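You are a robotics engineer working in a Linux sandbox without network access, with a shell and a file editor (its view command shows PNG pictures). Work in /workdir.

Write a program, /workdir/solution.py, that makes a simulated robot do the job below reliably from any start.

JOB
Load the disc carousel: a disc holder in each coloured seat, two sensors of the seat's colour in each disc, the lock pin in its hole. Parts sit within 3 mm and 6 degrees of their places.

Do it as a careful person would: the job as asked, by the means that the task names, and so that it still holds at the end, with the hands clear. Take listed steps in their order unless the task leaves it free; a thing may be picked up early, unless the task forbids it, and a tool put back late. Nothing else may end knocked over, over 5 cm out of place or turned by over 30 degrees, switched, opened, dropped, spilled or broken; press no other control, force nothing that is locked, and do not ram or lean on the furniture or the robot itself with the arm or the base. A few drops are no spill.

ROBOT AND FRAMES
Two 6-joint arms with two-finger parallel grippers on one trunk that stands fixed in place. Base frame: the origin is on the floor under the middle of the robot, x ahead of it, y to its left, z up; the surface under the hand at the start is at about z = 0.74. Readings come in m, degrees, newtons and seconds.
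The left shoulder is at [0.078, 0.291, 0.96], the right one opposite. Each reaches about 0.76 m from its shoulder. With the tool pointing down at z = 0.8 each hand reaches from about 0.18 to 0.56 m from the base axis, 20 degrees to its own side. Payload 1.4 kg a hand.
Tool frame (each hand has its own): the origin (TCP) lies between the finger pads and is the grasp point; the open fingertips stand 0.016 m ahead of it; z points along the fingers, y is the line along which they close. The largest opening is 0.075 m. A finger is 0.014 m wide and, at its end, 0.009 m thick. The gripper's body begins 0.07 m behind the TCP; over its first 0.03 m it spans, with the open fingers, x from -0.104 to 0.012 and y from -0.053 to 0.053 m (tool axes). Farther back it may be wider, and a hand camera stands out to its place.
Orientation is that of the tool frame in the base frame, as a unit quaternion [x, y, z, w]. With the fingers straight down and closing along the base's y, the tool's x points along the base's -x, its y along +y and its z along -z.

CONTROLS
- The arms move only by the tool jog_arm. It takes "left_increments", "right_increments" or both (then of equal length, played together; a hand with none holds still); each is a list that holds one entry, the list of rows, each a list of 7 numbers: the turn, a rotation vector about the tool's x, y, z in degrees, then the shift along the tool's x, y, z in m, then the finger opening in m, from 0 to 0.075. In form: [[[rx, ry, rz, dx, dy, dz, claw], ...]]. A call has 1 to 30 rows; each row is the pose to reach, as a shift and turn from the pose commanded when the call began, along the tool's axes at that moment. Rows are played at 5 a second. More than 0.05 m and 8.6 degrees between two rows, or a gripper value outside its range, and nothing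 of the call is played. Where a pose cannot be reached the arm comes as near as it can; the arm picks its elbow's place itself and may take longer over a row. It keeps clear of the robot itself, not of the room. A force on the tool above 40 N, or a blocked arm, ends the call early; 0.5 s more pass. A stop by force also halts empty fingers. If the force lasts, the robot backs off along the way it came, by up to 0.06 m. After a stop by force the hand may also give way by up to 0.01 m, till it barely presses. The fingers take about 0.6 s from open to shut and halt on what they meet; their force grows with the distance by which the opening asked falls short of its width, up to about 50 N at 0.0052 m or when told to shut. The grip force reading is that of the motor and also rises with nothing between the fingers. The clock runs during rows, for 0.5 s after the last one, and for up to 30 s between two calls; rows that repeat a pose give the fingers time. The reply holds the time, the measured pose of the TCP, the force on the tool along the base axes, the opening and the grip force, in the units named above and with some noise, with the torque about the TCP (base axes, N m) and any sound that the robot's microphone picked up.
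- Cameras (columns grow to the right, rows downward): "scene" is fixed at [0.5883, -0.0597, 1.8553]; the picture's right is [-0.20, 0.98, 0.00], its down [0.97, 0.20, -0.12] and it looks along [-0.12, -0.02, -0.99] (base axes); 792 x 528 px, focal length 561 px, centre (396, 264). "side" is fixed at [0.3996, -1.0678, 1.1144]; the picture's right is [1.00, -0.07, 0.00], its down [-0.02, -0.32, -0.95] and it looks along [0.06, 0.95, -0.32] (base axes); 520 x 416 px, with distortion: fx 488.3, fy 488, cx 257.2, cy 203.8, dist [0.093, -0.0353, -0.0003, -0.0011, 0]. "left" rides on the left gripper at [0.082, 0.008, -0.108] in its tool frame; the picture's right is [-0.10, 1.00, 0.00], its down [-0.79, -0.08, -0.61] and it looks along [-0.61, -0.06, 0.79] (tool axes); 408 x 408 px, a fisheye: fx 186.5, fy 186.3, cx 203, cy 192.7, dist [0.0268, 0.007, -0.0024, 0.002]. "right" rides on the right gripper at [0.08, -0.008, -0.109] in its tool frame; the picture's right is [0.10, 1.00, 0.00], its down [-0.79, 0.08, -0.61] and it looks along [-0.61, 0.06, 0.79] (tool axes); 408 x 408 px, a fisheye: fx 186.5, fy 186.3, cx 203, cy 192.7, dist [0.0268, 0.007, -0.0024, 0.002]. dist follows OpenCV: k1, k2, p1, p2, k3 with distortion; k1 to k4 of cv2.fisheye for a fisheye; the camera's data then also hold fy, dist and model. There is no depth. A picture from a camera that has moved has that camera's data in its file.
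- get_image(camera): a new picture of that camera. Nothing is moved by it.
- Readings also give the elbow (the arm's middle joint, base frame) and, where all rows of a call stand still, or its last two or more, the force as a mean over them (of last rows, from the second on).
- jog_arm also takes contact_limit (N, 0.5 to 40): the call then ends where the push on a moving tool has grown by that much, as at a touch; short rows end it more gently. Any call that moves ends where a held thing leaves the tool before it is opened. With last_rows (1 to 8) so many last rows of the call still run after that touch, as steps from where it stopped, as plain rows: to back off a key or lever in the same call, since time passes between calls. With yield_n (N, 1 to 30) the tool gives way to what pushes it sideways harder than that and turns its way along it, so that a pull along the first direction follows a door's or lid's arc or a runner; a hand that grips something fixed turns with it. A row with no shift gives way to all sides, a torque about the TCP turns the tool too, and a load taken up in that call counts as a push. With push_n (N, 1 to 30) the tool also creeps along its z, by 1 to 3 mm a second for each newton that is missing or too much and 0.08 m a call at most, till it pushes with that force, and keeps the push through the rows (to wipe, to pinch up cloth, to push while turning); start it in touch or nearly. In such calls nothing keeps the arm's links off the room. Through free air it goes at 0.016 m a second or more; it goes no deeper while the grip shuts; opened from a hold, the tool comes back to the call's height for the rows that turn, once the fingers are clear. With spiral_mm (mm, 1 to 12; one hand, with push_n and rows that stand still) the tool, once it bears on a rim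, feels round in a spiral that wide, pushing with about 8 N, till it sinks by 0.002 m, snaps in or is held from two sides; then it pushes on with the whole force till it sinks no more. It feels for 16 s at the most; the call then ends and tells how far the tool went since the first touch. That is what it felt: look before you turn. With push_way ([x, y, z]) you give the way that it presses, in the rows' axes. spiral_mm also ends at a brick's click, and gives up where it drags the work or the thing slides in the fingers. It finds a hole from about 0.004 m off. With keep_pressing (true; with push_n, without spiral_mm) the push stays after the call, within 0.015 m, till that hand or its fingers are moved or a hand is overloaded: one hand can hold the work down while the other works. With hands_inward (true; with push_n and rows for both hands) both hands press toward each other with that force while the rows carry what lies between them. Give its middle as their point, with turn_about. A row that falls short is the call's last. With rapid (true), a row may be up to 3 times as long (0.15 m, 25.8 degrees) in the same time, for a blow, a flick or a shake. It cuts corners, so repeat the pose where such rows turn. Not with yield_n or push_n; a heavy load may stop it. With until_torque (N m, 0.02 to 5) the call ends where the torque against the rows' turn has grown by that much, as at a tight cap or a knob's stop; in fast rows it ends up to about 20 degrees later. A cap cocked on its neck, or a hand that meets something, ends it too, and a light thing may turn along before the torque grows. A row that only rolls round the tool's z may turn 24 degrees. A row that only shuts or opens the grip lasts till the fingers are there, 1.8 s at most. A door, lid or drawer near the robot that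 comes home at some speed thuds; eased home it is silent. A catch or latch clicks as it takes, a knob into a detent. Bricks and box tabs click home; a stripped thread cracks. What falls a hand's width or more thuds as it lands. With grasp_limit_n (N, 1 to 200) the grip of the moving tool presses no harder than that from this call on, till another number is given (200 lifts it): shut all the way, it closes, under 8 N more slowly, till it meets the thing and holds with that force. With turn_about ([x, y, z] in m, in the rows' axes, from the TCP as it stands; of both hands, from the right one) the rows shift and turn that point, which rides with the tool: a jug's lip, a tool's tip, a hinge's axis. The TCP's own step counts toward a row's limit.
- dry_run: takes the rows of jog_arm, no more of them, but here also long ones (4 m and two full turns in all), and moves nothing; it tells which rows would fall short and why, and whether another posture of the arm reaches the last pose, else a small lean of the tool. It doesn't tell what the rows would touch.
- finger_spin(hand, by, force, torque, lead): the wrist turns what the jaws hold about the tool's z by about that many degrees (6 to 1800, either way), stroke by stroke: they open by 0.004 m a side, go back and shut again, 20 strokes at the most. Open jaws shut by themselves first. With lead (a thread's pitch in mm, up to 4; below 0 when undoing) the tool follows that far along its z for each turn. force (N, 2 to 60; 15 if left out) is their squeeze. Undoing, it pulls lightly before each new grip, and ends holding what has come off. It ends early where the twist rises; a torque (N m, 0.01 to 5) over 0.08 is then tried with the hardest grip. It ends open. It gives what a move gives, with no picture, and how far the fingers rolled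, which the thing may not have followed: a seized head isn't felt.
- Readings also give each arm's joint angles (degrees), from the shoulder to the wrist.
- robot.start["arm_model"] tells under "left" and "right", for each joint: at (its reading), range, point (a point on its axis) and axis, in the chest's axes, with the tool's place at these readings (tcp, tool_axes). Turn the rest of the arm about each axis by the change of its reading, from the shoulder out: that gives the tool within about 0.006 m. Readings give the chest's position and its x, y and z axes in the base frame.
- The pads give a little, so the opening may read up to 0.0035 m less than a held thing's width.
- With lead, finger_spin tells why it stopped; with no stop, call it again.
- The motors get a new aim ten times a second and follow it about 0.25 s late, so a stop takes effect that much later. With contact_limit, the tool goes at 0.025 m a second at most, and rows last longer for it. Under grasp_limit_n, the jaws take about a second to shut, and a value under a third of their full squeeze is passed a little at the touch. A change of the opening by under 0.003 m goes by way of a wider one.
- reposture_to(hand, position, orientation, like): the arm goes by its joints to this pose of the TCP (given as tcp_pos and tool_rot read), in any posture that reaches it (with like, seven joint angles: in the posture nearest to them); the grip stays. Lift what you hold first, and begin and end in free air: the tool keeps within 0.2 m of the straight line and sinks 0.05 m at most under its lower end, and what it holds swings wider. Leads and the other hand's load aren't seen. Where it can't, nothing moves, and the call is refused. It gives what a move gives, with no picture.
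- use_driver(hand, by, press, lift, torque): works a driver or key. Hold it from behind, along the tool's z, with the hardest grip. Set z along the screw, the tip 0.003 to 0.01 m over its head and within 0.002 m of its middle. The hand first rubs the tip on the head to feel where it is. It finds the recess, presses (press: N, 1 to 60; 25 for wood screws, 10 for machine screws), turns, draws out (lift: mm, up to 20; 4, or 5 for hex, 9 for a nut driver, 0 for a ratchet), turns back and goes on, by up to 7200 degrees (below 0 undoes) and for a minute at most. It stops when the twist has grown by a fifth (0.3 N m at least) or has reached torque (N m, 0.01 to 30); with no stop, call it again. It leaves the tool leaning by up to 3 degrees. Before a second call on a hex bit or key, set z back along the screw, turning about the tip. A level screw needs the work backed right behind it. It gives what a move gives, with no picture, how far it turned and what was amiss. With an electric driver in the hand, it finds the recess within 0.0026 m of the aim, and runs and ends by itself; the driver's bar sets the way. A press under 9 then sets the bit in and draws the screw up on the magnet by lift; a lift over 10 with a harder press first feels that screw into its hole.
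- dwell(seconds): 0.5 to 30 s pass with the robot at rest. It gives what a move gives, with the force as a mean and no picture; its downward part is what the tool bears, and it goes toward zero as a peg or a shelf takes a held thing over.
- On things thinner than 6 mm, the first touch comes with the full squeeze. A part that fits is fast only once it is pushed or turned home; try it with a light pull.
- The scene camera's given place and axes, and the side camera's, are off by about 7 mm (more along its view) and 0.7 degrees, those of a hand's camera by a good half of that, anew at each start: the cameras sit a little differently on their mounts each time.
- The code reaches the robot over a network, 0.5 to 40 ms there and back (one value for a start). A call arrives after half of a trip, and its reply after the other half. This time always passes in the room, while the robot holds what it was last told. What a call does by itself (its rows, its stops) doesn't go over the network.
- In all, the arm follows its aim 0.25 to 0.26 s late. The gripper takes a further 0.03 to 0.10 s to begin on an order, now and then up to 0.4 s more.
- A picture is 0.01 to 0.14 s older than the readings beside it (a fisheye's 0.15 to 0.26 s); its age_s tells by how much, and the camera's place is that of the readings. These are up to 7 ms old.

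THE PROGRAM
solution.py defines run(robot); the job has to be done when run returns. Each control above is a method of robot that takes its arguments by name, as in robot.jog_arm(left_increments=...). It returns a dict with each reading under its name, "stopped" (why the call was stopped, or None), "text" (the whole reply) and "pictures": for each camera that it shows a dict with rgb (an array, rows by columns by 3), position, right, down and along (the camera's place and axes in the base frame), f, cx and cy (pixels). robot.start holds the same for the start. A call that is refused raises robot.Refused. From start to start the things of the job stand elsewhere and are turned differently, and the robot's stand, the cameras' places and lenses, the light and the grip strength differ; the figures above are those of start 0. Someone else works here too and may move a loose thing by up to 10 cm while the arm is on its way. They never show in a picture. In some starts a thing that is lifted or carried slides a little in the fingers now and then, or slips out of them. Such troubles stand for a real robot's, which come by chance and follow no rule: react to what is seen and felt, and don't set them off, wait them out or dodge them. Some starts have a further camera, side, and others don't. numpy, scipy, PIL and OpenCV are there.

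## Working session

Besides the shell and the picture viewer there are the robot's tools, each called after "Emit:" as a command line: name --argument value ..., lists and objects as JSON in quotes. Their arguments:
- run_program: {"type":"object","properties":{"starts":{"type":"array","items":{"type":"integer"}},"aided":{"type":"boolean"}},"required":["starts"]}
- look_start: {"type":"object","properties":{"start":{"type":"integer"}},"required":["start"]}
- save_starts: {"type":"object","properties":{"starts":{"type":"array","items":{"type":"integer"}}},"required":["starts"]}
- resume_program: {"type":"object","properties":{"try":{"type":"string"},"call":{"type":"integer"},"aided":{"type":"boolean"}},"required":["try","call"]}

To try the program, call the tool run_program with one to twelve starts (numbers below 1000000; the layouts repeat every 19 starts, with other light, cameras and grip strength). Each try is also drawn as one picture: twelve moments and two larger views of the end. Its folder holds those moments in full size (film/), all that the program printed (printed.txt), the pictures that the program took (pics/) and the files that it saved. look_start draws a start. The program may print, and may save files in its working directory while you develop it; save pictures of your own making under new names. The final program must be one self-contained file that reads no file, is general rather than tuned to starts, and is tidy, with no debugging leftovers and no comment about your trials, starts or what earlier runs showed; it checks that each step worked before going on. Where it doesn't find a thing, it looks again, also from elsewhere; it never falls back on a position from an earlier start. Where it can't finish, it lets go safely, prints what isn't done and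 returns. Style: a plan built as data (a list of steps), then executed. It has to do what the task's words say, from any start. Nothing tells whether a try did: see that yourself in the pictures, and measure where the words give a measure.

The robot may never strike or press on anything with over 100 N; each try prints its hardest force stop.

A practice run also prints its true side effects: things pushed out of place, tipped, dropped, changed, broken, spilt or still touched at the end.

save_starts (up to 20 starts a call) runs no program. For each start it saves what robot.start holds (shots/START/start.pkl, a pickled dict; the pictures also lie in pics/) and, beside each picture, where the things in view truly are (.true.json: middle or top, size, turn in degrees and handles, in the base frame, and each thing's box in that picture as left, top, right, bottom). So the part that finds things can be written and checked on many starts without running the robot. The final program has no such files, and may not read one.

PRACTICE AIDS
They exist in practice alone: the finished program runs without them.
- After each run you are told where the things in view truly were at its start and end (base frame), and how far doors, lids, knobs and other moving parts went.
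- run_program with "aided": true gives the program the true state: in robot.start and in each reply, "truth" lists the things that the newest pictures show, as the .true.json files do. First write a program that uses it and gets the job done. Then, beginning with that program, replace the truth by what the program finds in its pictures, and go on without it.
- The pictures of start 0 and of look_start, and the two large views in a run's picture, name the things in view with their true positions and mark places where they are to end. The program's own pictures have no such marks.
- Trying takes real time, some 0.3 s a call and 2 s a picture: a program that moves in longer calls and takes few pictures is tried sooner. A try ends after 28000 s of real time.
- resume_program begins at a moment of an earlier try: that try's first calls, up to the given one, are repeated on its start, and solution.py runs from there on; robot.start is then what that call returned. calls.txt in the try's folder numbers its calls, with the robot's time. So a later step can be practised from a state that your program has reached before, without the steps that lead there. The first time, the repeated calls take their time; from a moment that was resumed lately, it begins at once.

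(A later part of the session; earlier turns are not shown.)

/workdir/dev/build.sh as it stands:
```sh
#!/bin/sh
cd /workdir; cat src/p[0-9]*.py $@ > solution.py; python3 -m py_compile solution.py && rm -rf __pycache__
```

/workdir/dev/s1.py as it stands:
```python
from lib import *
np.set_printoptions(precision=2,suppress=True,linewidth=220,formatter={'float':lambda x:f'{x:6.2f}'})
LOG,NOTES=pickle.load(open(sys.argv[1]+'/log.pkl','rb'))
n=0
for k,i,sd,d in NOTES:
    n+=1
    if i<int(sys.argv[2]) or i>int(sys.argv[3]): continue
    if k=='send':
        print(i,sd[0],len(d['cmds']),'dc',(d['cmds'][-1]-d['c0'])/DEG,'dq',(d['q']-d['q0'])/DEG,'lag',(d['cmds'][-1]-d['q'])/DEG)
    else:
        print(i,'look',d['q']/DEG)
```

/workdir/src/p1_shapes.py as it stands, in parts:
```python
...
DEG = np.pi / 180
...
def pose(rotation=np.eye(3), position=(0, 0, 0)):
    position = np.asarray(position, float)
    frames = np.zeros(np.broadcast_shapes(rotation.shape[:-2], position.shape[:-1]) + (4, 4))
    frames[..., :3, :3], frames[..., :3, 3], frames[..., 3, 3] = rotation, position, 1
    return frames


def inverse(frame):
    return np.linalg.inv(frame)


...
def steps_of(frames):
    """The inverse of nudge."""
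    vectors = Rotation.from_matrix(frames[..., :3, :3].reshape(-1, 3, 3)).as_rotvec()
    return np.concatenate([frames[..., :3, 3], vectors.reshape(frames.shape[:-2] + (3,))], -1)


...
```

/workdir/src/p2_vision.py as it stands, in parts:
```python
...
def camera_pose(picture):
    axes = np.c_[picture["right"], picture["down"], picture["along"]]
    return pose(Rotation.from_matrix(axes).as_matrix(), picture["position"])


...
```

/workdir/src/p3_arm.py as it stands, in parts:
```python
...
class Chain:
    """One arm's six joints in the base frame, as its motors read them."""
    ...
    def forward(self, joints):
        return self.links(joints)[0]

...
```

```bash
cd /workdir; export OMP_NUM_THREADS=1 OPENBLAS_NUM_THREADS=1
cat > dev/s2.py <<'E'
from lib import *
LOG,NOTES=pickle.load(open(sys.argv[1]+'/log.pkl','rb'))
for i in (34,36,37,38):
    n,kw,r,t=LOG[i];print(i,n,r['text'][:900]);print()
import collections
print(collections.Counter(tuple(l.split(':')[0] for l in r['text'].split('\n')) for n,kw,r,t in LOG if n=='jog_arm'))
E
python3 dev/s2.py runs/006_start0; python3 dev/s1.py runs/006_start0 100 168
```

```text
34 jog_arm time_s: 65.8
left_tcp_pos: [0.396, -0.1039, 0.8594]
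left_tool_rot: [0.392, 0.913, -0.046, 0.103]
left_contact_force: [-1.9, 3.3, 0.5]
left_torque: [-0.03, -0.08, 0.02]
left_width: 0.0745
left_gripper_force: 0.1
left_joint angles: [50.1, 69.4, 0.0, 22.8, 74.9, 90.7, 3.5]
left_elbow: [0.23, 0.0955, 1.0527]
right_tcp_pos: [0.1731, -0.5486, 0.9665]
right_tool_rot: [0.521, 0.853, -0.013, -0.016]
right_contact_force: [1.5, -3.4, 0.5]
right_torque: [0.02, 0.01, -0.04]
right_width: 0.0748
right_gripper_force: 0.0
right_joint angles: [-64.0, 10.6, 0.0, 96.3, 73.9, 92.2, -1.2]
right_elbow: [0.0899, -0.3602, 1.2197]
left joints allow a turn about the tool's z of: [120.0, -110.0]
chest position: [-0.0001, -0.0, 0.96]
chest axes: [[1.0, 0.0, 0.0], [0.0, 1.0, 0.0], [0.0, 0.0, 1.0]]

36 jog_arm time_s: 66.6
left_tcp_pos: [0.4003, -0.0994, 0.8606]
left_tool_rot: [0.394, 0.912, -0.041, 0.104]
left_contact_force: [-6.3, 6.3, -0.5]
left_torque: [-0.08, 0.01, 0.03]
left_width: 0.0745
left_gripper_force: 0.1
left_joint angles: [49.6, 69.4, 0.0, 22.6, 75.2, 91.0, 2.8]
left_elbow: [0.2358, 0.0974, 1.0507]
right_tcp_pos: [0.1731, -0.5486, 0.9665]
right_tool_rot: [0.521, 0.853, -0.013, -0.016]
right_contact_force: [2.0, -3.9, 1.1]
right_torque: [0.03, 0.03, -0.04]
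right_width: 0.0748
right_gripper_force: 0.1
right_joint angles: [-64.0, 10.6, 0.0, 96.3, 73.9, 92.2, -1.2]
right_elbow: [0.0899, -0.3602, 1.2197]
left joints allow a turn about the tool's z of: [120.0, -110.0]
chest position: [-0.0001, -0.0, 0.96]
chest axes: [[1.0, 0.0, 0.0], [0.0, 1.0, 0.0], [0.0, 0.0, 1.0]]

37 jog_arm time_s: 67.5
left_tcp_pos: [0.403, -0.1006, 0.8735]
left_tool_rot: [0.389, 0.913, -0.045, 0.114]
left_contact_force: [-2.8, 3.3, 0.8]
left_torque: [-0.09, -0.03, -0.04]
left_width: 0.0745
left_gripper_force: 0.1
left_joint angles: [49.6, 70.6, 0.0, 17.2, 78.1, 91.2, 3.2]
left_elbow: [0.2353, 0.0968, 1.0479]
right_tcp_pos: [0.1731, -0.5485, 0.9665]
right_tool_rot: [0.521, 0.853, -0.013, -0.016]
right_contact_force: [3.0, -3.5, 1.7]
right_torque: [0.03, 0.04, -0.07]
right_width: 0.0748
right_gripper_force: 0.1
right_joint angles: [-64.0, 10.6, 0.0, 96.3, 73.9, 92.2, -1.2]
right_elbow: [0.0899, -0.3602, 1.2197]
left joints allow a turn about the tool's z of: [120.0, -110.0]
chest position: [-0.0001, -0.0, 0.96]
chest axes: [[1.0, 0.0, 0.0], [0.0, 1.0, 0.0], [0.0, 0.0, 1.0]]

38 jog_arm time_s: 68.3
left_tcp_pos: [0.3985, -0.0992, 0.8517]
left_tool_rot: [0.39, 0.915, -0.036, 0.099]
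left_contact_force: [5.3, -5.7, -0.9]
left_torque: [0.03, 0.09, -0.07]
left_width: 0.0745
left_gripper_force: 0.1
left_joint angles: [49.9, 69.9, 0.0, 23.5, 74.5, 91.4, 3.5]
left_elbow: [0.2325, 0.0968, 1.0486]
right_tcp_pos: [0.1731, -0.5485, 0.9665]
right_tool_rot: [0.521, 0.853, -0.013, -0.016]
right_contact_force: [2.3, -2.8, 2.0]
right_torque: [0.02, 0.0, -0.03]
right_width: 0.0748
right_gripper_force: 0.0
right_joint angles: [-64.0, 10.5, 0.0, 96.3, 73.9, 92.2, -1.2]
right_elbow: [0.0899, -0.3602, 1.2197]
left joints allow a turn about the tool's z of: [120.0, -110.0]
chest position: [-0.0001, -0.0, 0.96]
chest axes: [[1.0, 0.0, 0.0], [0.0, 1.0, 0.0], [0.0, 0.0, 1.0]]

Counter({('time_s', 'left_tcp_pos', 'left_tool_rot', 'left_contact_force', 'left_torque', 'left_width', 'left_gripper_force', 'left_joint angles', 'left_elbow', 'right_tcp_pos', 'right_tool_rot', 'right_contact_force', 'right_torque', 'right_width', 'right_gripper_force', 'right_joint angles', 'right_elbow', "left joints allow a turn about the tool's z of", 'chest position', 'chest axes'): 51, ('time_s', 'left_tcp_pos', 'left_tool_rot', 'left_contact_force', 'left_torque', 'left_width', 'left_gripper_force', 'left_joint angles', 'left_elbow', 'right_tcp_pos', 'right_tool_rot', 'right_contact_force', 'right_torque', 'right_width', 'right_gripper_force', 'right_joint angles', 'right_elbow', "right joints allow a turn about the tool's z of", 'chest position', 'chest axes'): 51, ('time_s', 'left_tcp_pos', 'left_tool_rot', 'left_contact_force', 'left_mean force', 'left_torque', 'left_width', 'left_gripper_force', 'left_joint angles', 'left_elbow', 'right_tcp_pos', 'right_tool_rot', 'right_contact_force', 'right_mean force', 'right_torque', 'right_width', 'right_gripper_force', 'right_joint angles', 'right_elbow',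 "left joints allow a turn about the tool's z of", 'chest position', 'chest axes'): 7, ('time_s', 'left_tcp_pos', 'left_tool_rot', 'left_contact_force', 'left_mean force', 'left_torque', 'left_width', 'left_gripper_force', 'left_joint angles', 'left_elbow', 'right_tcp_pos', 'right_tool_rot', 'right_contact_force', 'right_mean force', 'right_torque', 'right_width', 'right_gripper_force', 'right_joint angles', 'right_elbow', "right joints allow a turn about the tool's z of", 'chest position', 'chest axes'): 7})
100 look [ 38.22  38.68  77.39  61.21  91.34 -61.68]
101 l 11 dc [-106.71 -26.22  14.89  12.09   0.62  62.58] dq [-106.15 -26.12  15.28  11.66   1.16  62.21] lag [ -0.34  -0.47   0.12   0.29  -0.13   0.00]
102 r 11 dc [ 89.07  18.58   1.41 -28.82  -0.57   2.27] dq [ 88.83  17.49   1.23 -28.51  -0.48   1.67] lag [  0.07   0.71   0.42  -0.28   0.15   0.23]
103 look [ 24.82  28.15  97.43  45.40  91.66   0.43]
104 r 1 dc [ -0.78  -1.61  -0.67   0.09   0.53  -0.68] dq [ -0.26  -0.09  -0.05  -0.04   0.53  -0.02] lag [ -0.39  -0.88  -0.22  -0.14   0.20  -0.35]
105 r 1 dc [ -0.12  -0.24  -0.47   0.52  -0.82  -0.22] dq [ -0.08  -0.27  -0.44   0.42  -0.15  -0.03] lag [ -0.43  -0.84  -0.24  -0.04  -0.47  -0.53]
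106 r 1 dc [ -0.04   0.38   1.23  -0.72  -0.12  -0.11] dq [ -0.08  -0.05   0.29  -0.47  -0.22  -0.36] lag [ -0.39  -0.40   0.69  -0.29  -0.37  -0.28]
107 look [ 24.38  27.76  97.26  45.33  91.82  -0.03]
108 r 3 dc [  0.08   2.59   1.91  -3.04   0.55   0.99] dq [ -0.17   1.31   2.30  -3.12   0.07   0.55] lag [ -0.11   0.85   0.27  -0.23   0.12   0.20]
109 r 1 dc [  0.83   0.10  -1.29   0.86   0.37  -0.90] dq [  0.33   0.65  -0.67   0.68   0.10  -0.32] lag [  0.38   0.31  -0.35  -0.05   0.39  -0.37]
110 r 1 dc [  0.11  -1.63   1.29  -0.86   0.03   0.33] dq [  0.19  -0.24   0.22  -0.38   0.10   0.02] lag [  0.31  -1.08   0.72  -0.53   0.31  -0.06]
111 look [ 24.72  29.58  99.07  42.55  92.14   0.15]
112 r 1 dc [ -0.00   0.18  -1.69   0.06  -0.66   0.60] dq [  0.16  -0.27  -0.30  -0.19  -0.16   0.24] lag [  0.16  -0.73  -0.64  -0.33  -0.24   0.37]
113 r 1 dc [ -0.79   0.10  -0.13   0.81  -0.17  -0.40] dq [ -0.33  -0.14  -0.15   0.17   0.01  -0.05] lag [ -0.30  -0.50  -0.61   0.32  -0.42   0.02]
114 r 1 dc [ -0.03   0.88   0.17   0.15  -0.07  -0.25] dq [ -0.16   0.12  -0.07   0.22  -0.32  -0.05] lag [ -0.17   0.26  -0.37   0.24  -0.17  -0.19]
115 look [ 24.33  29.30  98.55  42.80  91.65   0.19]
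116 r 1 dc [ -0.08  -1.42   1.97  -1.16   0.83  -0.19] dq [  0.03  -0.20   1.02  -0.53   0.35   0.02] lag [ -0.23  -0.96   0.58  -0.43   0.33  -0.29]
117 r 1 dc [ -0.11  -0.21  -0.07  -0.03  -0.33  -0.19] dq [  0.00  -0.09   0.02   0.03   0.01   0.06] lag [ -0.34  -1.08   0.49  -0.49  -0.01  -0.54]
118 r 1 dc [ -0.07  -0.12  -0.33  -0.05  -0.41  -0.12] dq [ -0.13  -0.54   0.00  -0.28  -0.13  -0.45] lag [ -0.28  -0.66   0.16  -0.26  -0.29  -0.22]
119 look [ 24.17  28.50  99.58  42.10  91.86  -0.23]
120 r 3 dc [  0.82  -0.98  -2.69   3.97   0.11   0.99] dq [  0.36  -0.95  -1.79   3.11  -0.07   0.24] lag [  0.25  -0.72  -0.72   0.52  -0.09   0.58]
121 r 1 dc [  0.04   0.18  -0.12   0.12   0.54   0.16] dq [  0.06   0.04  -0.10   0.19   0.19   0.30] lag [  0.22  -0.58  -0.74   0.46   0.25   0.44]
122 r 1 dc [ -0.40   0.06  -0.02  -0.32  -0.03  -0.82] dq [ -0.09   0.01  -0.40   0.11   0.01  -0.11] lag [ -0.08  -0.52  -0.36   0.03   0.21  -0.27]
123 look [ 24.46  27.65  97.23  45.58  91.94   0.21]
124 r 12 dc [-14.61   8.19  -9.39   2.77 -17.84 -60.21] dq [-14.30   6.70  -9.78   2.67 -16.82 -60.04] lag [ -0.36   0.92   0.08   0.07  -0.76  -0.45]
125 look [ 10.12  34.47  87.32  48.38  75.20 -59.93]
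126 r 1 dc [ -0.11   0.08  -1.24   0.84  -0.48   0.26] dq [ -0.17   0.27  -0.18   0.62  -0.87   0.11] lag [ -0.26   0.61  -0.84   0.15  -0.44  -0.20]
127 r 1 dc [  0.73  -1.05  -0.24  -0.82   1.34  -0.01] dq [  0.33  -0.00  -0.62  -0.22   0.67   0.03] lag [  0.14  -0.43  -0.47  -0.45   0.23  -0.24]
128 r 1 dc [ -0.00  -0.52   1.49  -0.05  -0.82  -0.18] dq [  0.00  -0.04   0.16  -0.09  -0.27   0.01] lag [  0.14  -0.92   0.86  -0.41  -0.32  -0.42]
129 look [ 10.20  34.79  86.61  48.82  74.82 -59.98]
130 r 3 dc [  0.15   2.51   1.87  -2.82  -0.02   0.29] dq [  0.30   0.85   2.01  -2.72  -0.13   0.16] lag [  0.06   0.65   0.79  -0.64  -0.31  -0.11]
131 r 1 dc [ -0.77  -0.60   0.19  -0.24   0.04  -0.16] dq [ -0.36  -0.03   0.53  -0.57  -0.01   0.03] lag [ -0.35   0.09   0.46  -0.32  -0.26  -0.30]
132 r 1 dc [ -0.08  -0.42  -1.44   1.06   0.06  -0.25] dq [ -0.14  -0.00  -0.67   0.84  -0.01  -0.13] lag [ -0.29  -0.33  -0.32  -0.10  -0.19  -0.42]
133 look [  9.92  35.75  88.27  46.59  74.74 -60.09]
134 r 1 dc [  0.93   0.71  -0.74  -0.60   0.10   1.05] dq [  0.40  -0.15  -0.55  -0.36  -0.04   0.57] lag [  0.32   0.39  -0.30  -0.55  -0.11   0.23]
135 r 1 dc [  0.05   0.65   1.27  -0.15   0.17  -0.91] dq [  0.01   0.30   0.27  -0.33  -0.10  -0.51] lag [  0.35   0.74   0.70  -0.37   0.16  -0.16]
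136 r 1 dc [  0.04  -0.03   0.10   0.72   0.39   0.91] dq [  0.21   0.04   0.51   0.20   0.41   0.52] lag [  0.17   0.67   0.29   0.15   0.13   0.22]
137 look [ 10.49  36.03  88.37  46.28  75.11 -59.57]
138 r 1 dc [ -1.04  -1.99   0.95  -0.83  -0.83  -1.06] dq [ -0.36  -0.37   1.14  -0.69  -0.42  -0.24] lag [ -0.45  -1.03   0.23  -0.18  -0.37  -0.53]
139 r 1 dc [ -0.18  -0.28  -1.26   0.82   0.04  -0.11] dq [ -0.34  -0.66  -0.12   0.13   0.01  -0.18] lag [ -0.30  -0.66  -0.92   0.51  -0.34  -0.46]
140 r 1 dc [  1.00   1.80  -0.32   0.11   0.04   0.57] dq [  0.34   0.17  -0.49   0.58  -0.12   0.09] lag [  0.36   0.98  -0.74   0.05  -0.19   0.02]
141 look [ 10.06  35.26  88.80  46.39  74.63 -60.03]
142 r 3 dc [  0.03  -2.64  -1.47   2.70   0.40   0.21] dq [  0.24  -1.01  -1.31   2.21  -0.02   0.20] lag [  0.22  -0.74  -0.80   0.45   0.19   0.15]
143 r 1 dc [ -0.53   0.04  -0.20   0.05   0.34  -0.60] dq [ -0.20  -0.02  -0.79   0.58   0.20  -0.16] lag [ -0.11  -0.68  -0.21  -0.08   0.33  -0.29]
144 r 1 dc [ -0.31   0.17   1.46  -0.87  -0.31   0.04] dq [ -0.12   0.01   0.97  -0.84   0.08   0.01] lag [ -0.31  -0.53   0.28  -0.11  -0.06  -0.26]
145 look [  9.89  34.34  87.57  48.51  74.93 -60.14]
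146 r 9 dc [ -6.07  -4.74   8.49   8.29  17.80  -3.62] dq [ -6.20  -6.24   8.52   8.45  17.28  -3.56] lag [ -0.08   0.86   0.35  -0.44   0.43  -0.16]
147 look [  3.60  28.10  96.00  57.08  92.33 -63.83]
148 r 1 dc [  0.81   0.14  -1.47  -0.21  -0.56   0.87] dq [  0.55   0.51  -0.71  -0.21  -0.16   0.61] lag [  0.27   0.49  -0.32  -0.57  -0.10   0.23]
149 r 1 dc [  0.00  -1.63   1.26  -0.00  -0.08  -0.90] dq [  0.02  -0.11   0.18  -0.10   0.02  -0.40] lag [  0.25  -1.03   0.76  -0.47  -0.20  -0.27]
150 r 1 dc [ -0.04  -0.28   0.16   0.40  -0.12   0.85] dq [  0.11  -0.45   0.28   0.03   0.01   0.61] lag [  0.10  -0.86   0.64  -0.10  -0.32  -0.03]
151 look [  4.12  28.06  95.71  56.89  92.28 -63.19]
152 r 3 dc [ -0.10   2.93   1.65  -3.22  -0.18  -0.82] dq [  0.05   1.55   1.61  -2.90  -0.30  -0.10] lag [  0.09   0.52   0.72  -0.51  -0.29  -0.56]
153 r 1 dc [ -0.58  -1.27   0.12  -0.11   0.49  -0.14] dq [ -0.32  -0.08   0.36  -0.20   0.06  -0.32] lag [ -0.16  -0.68   0.47  -0.42   0.14  -0.39]
154 r 1 dc [  0.81  -0.25  -1.22   0.39   0.31   0.95] dq [  0.44  -0.18  -0.12  -0.02   0.14   0.32] lag [  0.21  -0.75  -0.63  -0.01   0.31   0.24]
155 look [  4.14  29.42  97.52  53.87  92.26 -63.46]
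156 r 1 dc [  0.15   0.91  -0.49   0.50  -0.50   0.24] dq [  0.28   0.02  -0.67   0.35  -0.16   0.16] lag [  0.24   0.07  -0.41   0.04  -0.12   0.49]
157 r 1 dc [ -0.30   0.81   1.02  -0.67  -0.03   0.07] dq [ -0.00   0.18   0.13  -0.34   0.00   0.30] lag [ -0.06   0.70   0.48  -0.29  -0.15   0.26]
158 r 1 dc [ -0.30  -0.10   0.24   0.46  -0.03  -0.97] dq [ -0.33   0.08   0.11   0.20  -0.13  -0.49] lag [ -0.03   0.52   0.62  -0.04  -0.05  -0.22]
159 look [  3.95  29.73  97.07  54.13  92.08 -63.67]
160 r 1 dc [ -0.50  -1.79   0.73  -0.75   0.36   0.43] dq [ -0.19  -0.41   0.83  -0.37   0.03   0.27] lag [ -0.20  -0.88   0.53  -0.46   0.18   0.12]
161 r 1 dc [ -0.08  -0.13  -0.56  -0.06   0.27  -0.75] dq [ -0.12  -0.37   0.03  -0.09   0.06  -0.45] lag [ -0.15  -0.64  -0.06  -0.43   0.38  -0.18]
162 r 1 dc [  0.83   1.30  -0.66   0.12   0.03   0.90] dq [  0.43   0.04  -0.03  -0.20   0.11   0.41] lag [  0.25   0.62  -0.69  -0.12   0.30   0.31]
163 look [  3.93  29.04  97.87  53.53  92.34 -63.56]
164 r 3 dc [ -0.09  -2.40  -1.90   3.83  -0.73  -0.07] dq [  0.14  -1.25  -1.79   3.14  -0.22   0.06] lag [  0.15  -0.57  -0.77   0.52  -0.27   0.30]
165 r 1 dc [  0.04   0.98  -0.17   0.12  -0.06  -0.08] dq [  0.02   0.02  -0.29   0.39  -0.16   0.05] lag [  0.17   0.38  -0.66   0.24  -0.18   0.17]
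166 r 1 dc [  0.00   0.54   0.74  -0.94   0.61  -0.51] dq [  0.04   0.36  -0.01  -0.18   0.33  -0.02] lag [  0.14   0.57   0.09  -0.53   0.11  -0.32]
167 look [  3.99  28.22  95.77  56.91  92.35 -63.63]
168 r 9 dc [-68.43 -18.49   0.66  18.19  -0.83  63.15] dq [-67.74 -17.47   0.38  17.37  -0.57  62.78] lag [ -0.41  -0.51   0.40   0.27  -0.21   0.22]
```

```bash
cd /workdir; export OMP_NUM_THREADS=1 OPENBLAS_NUM_THREADS=1
cat > dev/s3.py <<'E'
from lib import *
np.set_printoptions(precision=2,suppress=True,linewidth=220,formatter={'float':lambda x:f'{x:6.2f}'})
LOG,NOTES=pickle.load(open(sys.argv[1]+'/log.pkl','rb'))
st=LOG[0][2]
print(st['arm_model']['left'])
sd='left';ch=Chain(st,sd)
mount=inverse(ch.forward(ch.first))@camera_pose(st['pictures'][sd])
for i,(n,kw,r,t) in enumerate(LOG[:60]):
    if sd+'_tcp_pos' not in r: print(i,n,list(r));continue
    q=np.radians(r[sd+'_joint angles'])[Chain.JOINTS]
    told=pose(Rotation.from_quat(r[sd+'_tool_rot']).as_matrix(),r[sd+'_tcp_pos'])
    F=ch.forward(q);e=np.r_[(F[:3,3]-told[:3,3])*1000,steps_of(inverse(told)@F)[3:]/DEG]
    s=''
    if sd in r.get('pictures',{}):
        s=(steps_of(inverse(told@mount)@camera_pose(r['pictures'][sd]))*([1000]*3+[57.3]*3))
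    print(i,n[:3],r['time_s'],q/DEG,e,s)
E
python3 dev/s3.py runs/006_start0
```

```text
{'at': [26.44, 7.28, 0.0, 97.64, 74.77, 89.96, 26.26], 'range': [[-148.0, 173.0], [-88.0, 118.0], [0.0, 0.0], [2.0, 175.0], [-88.0, 88.0], [2.0, 178.0], [-118.0, 118.0]], 'point': [[0.06, 0.3, -0.0409], [0.0779, 0.2911, 0.0], [0.0779, 0.2911, 0.0], [0.1078, 0.2762, 0.2619], [0.3337, 0.1639, 0.2568], [0.3694, 0.1461, 0.183], [0.3342, 0.1636, 0.1475]], 'axis': [[0.0, 0.0, -1.0], [0.4453, 0.8954, 0.0], [0.0, 0.0, 0.0], [0.4453, 0.8954, 0.0], [0.4453, 0.8954, 0.0], [0.8954, -0.4453, 0.0055], [-0.0046, 0.003, 1.0]], 'slides': [False, False, False, False, False, False, False], 'tcp': [0.2908, 0.1634, 0.0163], 'tool_axes': [[-1.0, 0.0031, -0.0046], [0.0031, 1.0, -0.003], [0.0046, -0.003, -1.0]]}
0 sta 0.0 [ 26.40   7.30  97.60  74.80  90.00  26.30] [  0.09   0.11   0.17  -0.10   0.07  -0.13] [ -0.28   0.19  -0.13   0.09   0.07  -0.01]
1 jog 4.2 [-65.40  12.70  92.30  74.00  90.30   0.10] [ -0.16  -0.17  -0.21   0.00   0.01  -0.00] 
2 jog 6.9 [-65.40  12.70  92.30  74.00  90.40   0.10] [ -0.52  -0.15  -0.31  -0.00   0.07  -0.00] 
3 get_image ['stopped', 'text', 'taken', 'pictures']
4 jog 12.7 [ 47.50  53.70  30.40  82.80  89.50  -0.20] [  0.38   0.01   0.53  -0.06  -0.07   0.05] 
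5 get_image ['stopped', 'text', 'taken', 'pictures']
6 jog 16.0 [ 52.20  66.20  18.40  74.60  94.70  65.60] [  0.14  -0.24   0.05   0.05   0.03  -0.13] 
7 get_image ['stopped', 'text', 'taken', 'pictures']
8 jog 19.3 [ 45.20  50.50  51.00  46.30  90.70   2.80] [  0.24   0.54   0.06  -0.06   0.06  -0.02] 
9 get_image ['stopped', 'text', 'taken', 'pictures']
10 jog 22.6 [ 39.70  66.30  16.80  83.50  86.50 -65.20] [  0.06   0.33   0.30  -0.06  -0.01  -0.07] 
11 get_image ['stopped', 'text', 'taken', 'pictures']
12 jog 24.7 [ 20.50  59.70  31.40  71.90  76.10 -83.70] [ -0.03  -0.08   0.46  -0.07  -0.05  -0.02] 
13 get_image ['stopped', 'text', 'taken', 'pictures']
14 jog 27.5 [ 12.80  18.60  94.70  65.10  91.30 -87.80] [  0.31  -0.19  -0.07  -0.05   0.03   0.03] 
15 get_image ['stopped', 'text', 'taken', 'pictures']
16 jog 31.1 [ 10.40  22.10  85.90  70.70  90.40   1.80] [ -0.11   0.22  -0.15  -0.04  -0.07  -0.13] 
17 get_image ['stopped', 'text', 'taken', 'pictures']
18 jog 34.4 [-68.10  12.60  93.40  72.40  91.80   0.00] [ -0.03  -0.05  -0.33  -0.06   0.13   0.02] 
19 jog 38.0 [-68.10  12.50  93.40  72.40  91.80   0.00] [  0.17   0.14   0.24  -0.00  -0.07   0.11] 
20 get_image ['stopped', 'text', 'taken', 'pictures']
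21 jog 41.4 [-68.10  12.50  93.40  72.40  91.80   0.00] [  0.17   0.24   0.24  -0.00  -0.07   0.11] 
22 get_image ['stopped', 'text', 'taken', 'pictures']
23 jog 44.7 [-68.10  12.50  93.50  72.40  91.80   0.00] [  0.10  -0.07  -0.13  -0.00   0.03   0.11] 
24 get_image ['stopped', 'text', 'taken', 'pictures']
25 jog 48.0 [-68.20  12.50  93.50  72.40  91.80   0.00] [ -0.27   0.21  -0.03  -0.00   0.03   0.01] 
26 get_image ['stopped', 'text', 'taken', 'pictures']
27 jog 50.1 [-68.10  12.50  93.50  72.40  91.80   0.00] [  0.00   0.03  -0.03  -0.00   0.03   0.11] 
28 get_image ['stopped', 'text', 'taken', 'pictures']
29 jog 53.0 [-68.20  12.50  93.50  72.40  91.80   0.00] [ -0.37   0.31  -0.03  -0.00   0.03   0.01] 
30 get_image ['stopped', 'text', 'taken', 'pictures']
31 jog 56.9 [-68.20  12.40  93.60  72.40  91.80   0.00] [ -0.44  -0.00   0.07  -0.00   0.03   0.01] 
32 get_image ['stopped', 'text', 'taken', 'pictures']
33 jog 59.4 [-68.20  12.40  93.60  72.40  91.80   0.00] [ -0.44   0.10   0.07  -0.00   0.03   0.01] 
34 jog 65.8 [ 50.10  69.40  22.80  74.90  90.70   3.50] [  0.28   0.63   0.05  -0.08   0.03   0.05] 
35 get_image ['stopped', 'text', 'taken', 'pictures']
36 jog 66.6 [ 49.60  69.40  22.60  75.20  91.00   2.80] [  0.15   0.47  -0.30   0.05  -0.00  -0.05] 
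37 jog 67.5 [ 49.60  70.60  17.20  78.10  91.20   3.20] [ -0.39  -0.45  -0.15   0.01  -0.07   0.09] 
38 jog 68.3 [ 49.90  69.90  23.50  74.50  91.40   3.50] [ -0.29  -0.36   0.28   0.03  -0.09   0.07] 
39 get_image ['stopped', 'text', 'taken', 'pictures']
40 jog 69.0 [ 50.00  66.00  32.70  68.40  90.80   3.20] [  0.31   0.05   0.43   0.01   0.04  -0.13] 
41 jog 69.9 [ 50.10  66.40  32.20  69.00  91.30   3.20] [  0.51   0.18   0.60  -0.09  -0.04   0.08] 
42 jog 70.6 [ 49.80  66.60  31.60  68.50  91.20   3.40] [ -0.03   0.07   0.18   0.05  -0.04  -0.01] 
43 get_image ['stopped', 'text', 'taken', 'pictures']
44 jog 71.4 [ 49.60  66.20  33.20  68.80  90.90   3.20] [ -0.51  -0.42   0.05   0.10   0.01   0.02] 
45 jog 72.2 [ 49.60  65.30  30.10  69.00  91.10   2.90] [  0.11  -0.21   0.19   0.04  -0.02  -0.07] 
46 jog 73.2 [ 49.70  65.80  34.90  67.30  91.10   3.40] [  0.24  -0.09   0.15   0.03   0.01   0.01] 
47 get_image ['stopped', 'text', 'taken', 'pictures']
48 jog 74.4 [ 50.30  66.40  30.90  69.50  91.20   3.70] [ -0.28   0.19   0.34  -0.02  -0.02  -0.01] 
49 jog 75.1 [ 49.90  66.50  30.50  69.60  91.20   3.30] [  0.22  -0.02   0.48   0.09  -0.04  -0.07] 
50 jog 75.8 [ 49.90  65.60  33.80  67.80  91.30   3.80] [ -0.11  -0.14  -0.08   0.00  -0.07  -0.01] 
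51 get_image ['stopped', 'text', 'taken', 'pictures']
52 jog 77.2 [ 49.70  68.20  23.30  74.80  91.20   3.50] [  0.19   0.04  -0.20   0.03   0.07  -0.10] 
53 jog 78.1 [ 50.10  68.60  26.40  73.40  91.10   3.20] [ -0.17  -0.58   0.27  -0.04  -0.06   0.15] 
54 jog 78.9 [ 50.20  67.60  23.60  74.00  91.30   3.80] [ -0.21  -0.17   0.07   0.01  -0.11   0.03] 
55 get_image ['stopped', 'text', 'taken', 'pictures']
56 jog 82.9 [ 36.80  62.00  36.30  69.30  73.90 -56.80] [ -0.10  -0.17   0.23  -0.00  -0.08   0.01] 
57 get_image ['stopped', 'text', 'taken', 'pictures']
58 jog 83.8 [ 36.80  61.70  37.30  69.00  73.70 -57.00] [  0.43   0.29   0.03  -0.08  -0.02   0.02] 
59 jog 84.5 [ 36.80  61.20  38.00  68.60  73.70 -56.70] [  0.45   0.22   0.16  -0.04   0.03  -0.09] 
```

```bash
cd /workdir; cat dev/exp3.py | head -80; cat dev/fr0.py; ls tmp | head -100
```

```text
def run(robot):
    LOG.append(('start',{},robot.start,0))
    try: body(robot)
    finally: pickle.dump(LOG,open('log.pkl','wb'))
def body(robot):
    L=Arm(robot,'left');R=Arm(robot,'right')
    side=lambda:call(robot,'get_image',camera='side')
    for yaw,w in ((0,0.075),(-90,0.075),(-90,0.0),(-179,0.075)):
        R.go(tool([0.30,-0.68,0.96],yaw if yaw>-170 else -165),hold=3,w=w);side();R.pic()
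    R.go(tool([0.36,-0.3,0.96],0));
    # the left camera looks at the right gripper
    R.go(tool([0.36,-0.05,0.93],0),w=0.03,hold=2)
    for p,yaw,tilt in (([0.36,0.12,0.93],-90,30),([0.40,0.12,0.96],-100,45)):
        L.go(tool(p,yaw,tilt),hold=2);L.pic()
    R.go(tool([0.36,-0.05,0.93],90),w=0.03,hold=2);L.pic()
    R.go(tool([0.3,-0.4,0.96],0),w=0.075)
    # discs from near
    for p,yaw,tilt in (([0.40,0.18,0.83],0,0),([0.42,0.18,0.79],0,0),([0.49,0.19,0.80],0,10),([0.41,0.20,0.82],70,25),([0.46,0.285,0.80],0,30),([0.53,0.285,0.79],0,15)):
        L.go(tool(p,yaw,tilt),hold=2);L.pic()
    L.go(tool([0.3,0.4,0.96],0))
    for p,yaw,tilt in (([0.486,-0.598,0.84],-72,0),([0.486,-0.598,0.81],-72,20),([0.486,-0.598,0.83],18,20),([0.53,-0.59,0.81],0,20),([0.59,-0.457,0.83],-10,30),([0.65,-0.33,0.83],0,35),([0.67,-0.33,0.82],0,40)):
        R.go(tool(p,yaw,tilt),hold=2);R.pic()
    R.go(tool([0.45,-0.3,0.92],0))
    for p,yaw,tilt in (([0.40,-0.11,0.83],20,0),([0.44,-0.11,0.83],20,0),([0.38,-0.11,0.84],30,30)):
        R.go(tool(p,yaw,tilt),hold=2);R.pic()
    R.go(tool([0.3,-0.4,0.96],0))
    for y in (0,45,90):
        R.go(tool([0.3,-0.3,0.90],y))
        for z in (0.77,0.82,0.9):
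            Ts=[tool([x,-0.15,z],y+20) for x in np.arange(0.3,0.05,-0.02)]
            rows=[]
            for T in Ts:
                D=np.linalg.inv(R.cmd)@T
                rows.append([float(v) for v in [*Rot.from_matrix(D[:3,:3]).as_rotvec(degrees=True),*D[:3,3],R.w]])
            print(y+20,z,call(robot,'dry_run',right_increments=[rows])['text'][:330])
from base1 import *
for run in ('003','004'):
    L=pickle.load(open(f'runs/{run}_start0/log.pkl','rb'));st=L[0][2]
    for s in ('right',):
        K=Kin(st,s);cmd=pose(Rot.from_quat(st[s+'_tool_rot']).as_matrix(),st[s+'_tcp_pos']);prev=np.array(st[s+'_joint angles'])[JOINTS];pc=prev
        for i,(n,kw,r,t) in enumerate(L):
            if n=='jog_arm' and s+'_increments' in kw:
                row=kw[s+'_increments'][0][-1];cmd=cmd@pose(Rot.from_rotvec(row[:3],degrees=True).as_matrix(),row[3:6])
                T=pose(Rot.from_quat(r[s+'_tool_rot']).as_matrix(),r[s+'_tcp_pos'])
                q=np.degrees(K.ik(T)[0]);qc=np.degrees(K.ik(cmd)[0]);qr=np.array(r[s+'_joint angles'])[JOINTS]
                if run=='003': print(i,len(kw[s+'_increments'][0]),'dc',(qc-pc).round(2),'e',(qc-q).round(2),'rd',np.abs(q-qr).max().round(2),[k for k in kw if 'incr' not in k])
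                pc=qc
a.png
b.png
c.png
cal.pkl
car.pkl
car2.pkl
fing.pkl
g.pkl
m0.png
m1.png
m2.png
m3.png
m4.png
s0.png
s1.png
s10.png
s11.png
s12.png
s13.png
s14.png
s15.png
s16.png
s17.png
s18.png
s2.png
s3.png
s4.png
s5.png
s6.png
s7.png
s8.png
s9.png
```

```bash
cd /workdir; cat > dev/e6.py <<'E'
@logged
def run(robot):
    ch={s:Chain(robot.start,s) for s in ('left','right')}
    cmd={s:ch[s].first for s in ch}
    def send(tag,rows,**kw):
        tab={}
        for s in ch:
            st=steps_of(inverse(ch[s].forward(cmd[s]))@ch[s].forward(np.array(rows[s])))
            tab[s+'_increments']=[np.c_[st[:,3:]/DEG,st[:,:3],np.full(len(st),0.075)].tolist()]
            cmd[s]=rows[s][-1]
        r=robot.jog_arm(**tab,**kw);NOTES.append((tag,len(LOG)-1,{s:np.array(rows[s]) for s in ch}))
    base={'left':np.array([0,25,85,65,90,0])*DEG,'right':np.array([0,55,32,70,90,0])*DEG}
    send('go',{s:np.linspace(cmd[s],base[s],21)[1:] for s in ch})
    def off(tag,o):
        send(tag,{s:base[s]+np.atleast_2d(o)*DEG for s in ch})
    sg=np.array([1,1,-1,1,1,1.])
    for v in np.r_[np.arange(0,14),np.arange(14,-14,-1),np.arange(-14,1)]*0.15: off('A',v*sg)
    for v in (2,0):
        for _ in range(4): off('B',v*sg)
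    F=np.array([0.33,0.85,0.7,0.48,0.45,0.45])*sg
    rng=np.random.default_rng(0)
    for amps in ([1.5,-1.3,1.1,-0.9,0.7,-0.5,0],[1.5,1.5,-1.3,-1.3,1.1,1.1,-0.9,-0.9,0.7,0.7,-0.5,-0.5,0],[2.5,-2.2,1.9,-1.6,1.3,-1,0.7,-0.4,0]):
        for k in range(5):
            off('P',rng.uniform(-2,2,6));off('C',np.array(amps)[:,None]*F)
        off('H',np.zeros(6))
    o=np.zeros(6)
    for k in range(70):
        o=o*0.8+rng.normal(0,1,6)*np.abs(F)*rng.choice([0.3,1]);off('D',o)
    for j in range(6):
        for v in (2,0,-2,0): off('E',np.eye(6)[j]*v)
E
sh dev/build.sh dev/wrap.py dev/e6.py
```

```text
(no output)
```

Emit:
run_program --starts '[0,16]'

```text
start 0: the program ran to its end; ended at 174 s after 193 calls; force stops 0; side effects: none; picture: runs/007_start0/film.png
truly, at the start (base frame, m): disc holder middle [0.4, 0.18, 0.75], turned 104.0 degrees; green-top sensor middle [0.673, -0.194, 0.758], turned -121.0 degrees; green-top sensor middle [0.59, -0.457, 0.758], turned 131.0 degrees; disc holder middle [0.365, 0.068, 0.75], turned -58.0 degrees; blue-top sensor middle [0.652, -0.051, 0.758], turned 102.0 degrees; blue-top sensor middle [0.325, -0.481, 0.758], turned 67.0 degrees; disc holder middle [0.447, 0.285, 0.75], turned -76.0 degrees; purple-top sensor middle [0.431, -0.261, 0.758], turned -131.0 degrees; purple-top sensor middle [0.437, -0.589, 0.758], turned -29.0 degrees; disc holder middle [0.635, 0.056, 0.75], turned 93.0 degrees; red-top sensor middle [0.354, -0.26, 0.758], turned -22.0 degrees; red-top sensor middle [0.335, -0.546, 0.758], turned 58.0 degrees; disc holder middle [0.482, 0.073, 0.75], turned 17.0 degrees; yellow-top sensor middle [0.486, -0.598, 0.758], turned -72.0 degrees; yellow-top sensor middle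 [0.324, -0.363, 0.758], turned 8.0 degrees; lock pin middle [0.672, -0.33, 0.763], turned -100.0 degrees
truly, at the end (base frame, m): disc holder middle [0.4, 0.18, 0.75], turned 104.0 degrees; green-top sensor middle [0.673, -0.194, 0.758], turned -121.0 degrees; green-top sensor middle [0.59, -0.457, 0.758], turned 131.0 degrees; disc holder middle [0.365, 0.068, 0.75], turned -58.0 degrees; blue-top sensor middle [0.652, -0.051, 0.758], turned 102.0 degrees; blue-top sensor middle [0.325, -0.481, 0.758], turned 67.0 degrees; disc holder middle [0.447, 0.285, 0.75], turned -76.0 degrees; purple-top sensor middle [0.431, -0.261, 0.758], turned -131.0 degrees; purple-top sensor middle [0.437, -0.589, 0.758], turned -29.0 degrees; disc holder middle [0.635, 0.056, 0.75], turned 93.0 degrees; red-top sensor middle [0.354, -0.26, 0.758], turned -22.0 degrees; red-top sensor middle [0.335, -0.546, 0.758], turned 58.0 degrees; disc holder middle [0.482, 0.073, 0.75], turned 17.0 degrees; yellow-top sensor middle [0.486, -0.598, 0.758], turned -72.0 degrees; yellow-top sensor middle [0.324, -0.363, 0.758], turned 8.0 degrees; lock pin middle [0.672, -0.33, 0.763], turned -100.0 degrees
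real 137 in calls 136 calls 194

start 16: the program ran to its end; ended at 175 s after 193 calls; force stops 0; side effects: none; picture: runs/007_start16/film.png
truly, at the start (base frame, m): disc holder middle [0.277, 0.177, 0.75], turned -124.0 degrees; green-top sensor middle [0.198, -0.27, 0.758], turned -135.0 degrees; green-top sensor middle [0.395, -0.432, 0.758], turned -178.0 degrees; disc holder middle [0.392, 0.162, 0.75], turned 51.0 degrees; blue-top sensor middle [0.588, -0.354, 0.758], turned -150.0 degrees; blue-top sensor middle [0.372, -0.269, 0.758], turned 150.0 degrees; disc holder middle [0.208, 0.011, 0.75], turned 42.0 degrees; purple-top sensor middle [0.441, -0.5, 0.758], turned -145.0 degrees; purple-top sensor middle [0.508, -0.555, 0.758], turned -104.0 degrees; disc holder middle [0.44, 0.056, 0.75], turned 1.0 degrees; red-top sensor middle [0.188, -0.511, 0.758], turned 97.0 degrees; red-top sensor middle [0.284, -0.341, 0.758], turned 37.0 degrees; disc holder middle [0.288, 0.312, 0.75], turned -3.0 degrees; yellow-top sensor middle [0.171, -0.384, 0.758], turned 64.0 degrees; yellow-top sensor middle [0.434, -0.292, 0.758], turned 13.0 degrees; lock pin middle [0.276, -0.604, 0.763], turned 55.0 degrees
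truly, at the end (base frame, m): disc holder middle [0.277, 0.177, 0.75], turned -124.0 degrees; green-top sensor middle [0.198, -0.27, 0.758], turned -135.0 degrees; green-top sensor middle [0.395, -0.432, 0.758], turned -178.0 degrees; disc holder middle [0.392, 0.162, 0.75], turned 51.0 degrees; blue-top sensor middle [0.588, -0.354, 0.758], turned -150.0 degrees; blue-top sensor middle [0.372, -0.269, 0.758], turned 150.0 degrees; disc holder middle [0.208, 0.011, 0.75], turned 42.0 degrees; purple-top sensor middle [0.441, -0.5, 0.758], turned -145.0 degrees; purple-top sensor middle [0.508, -0.555, 0.758], turned -104.0 degrees; disc holder middle [0.44, 0.056, 0.75], turned 1.0 degrees; red-top sensor middle [0.188, -0.511, 0.758], turned 97.0 degrees; red-top sensor middle [0.284, -0.341, 0.758], turned 37.0 degrees; disc holder middle [0.288, 0.312, 0.75], turned -3.0 degrees; yellow-top sensor middle [0.171, -0.384, 0.758], turned 64.0 degrees; yellow-top sensor middle [0.434, -0.292, 0.758], turned 13.0 degrees; lock pin middle [0.276, -0.604, 0.763], turned 55.0 degrees
real 140 in calls 139 calls 194
```

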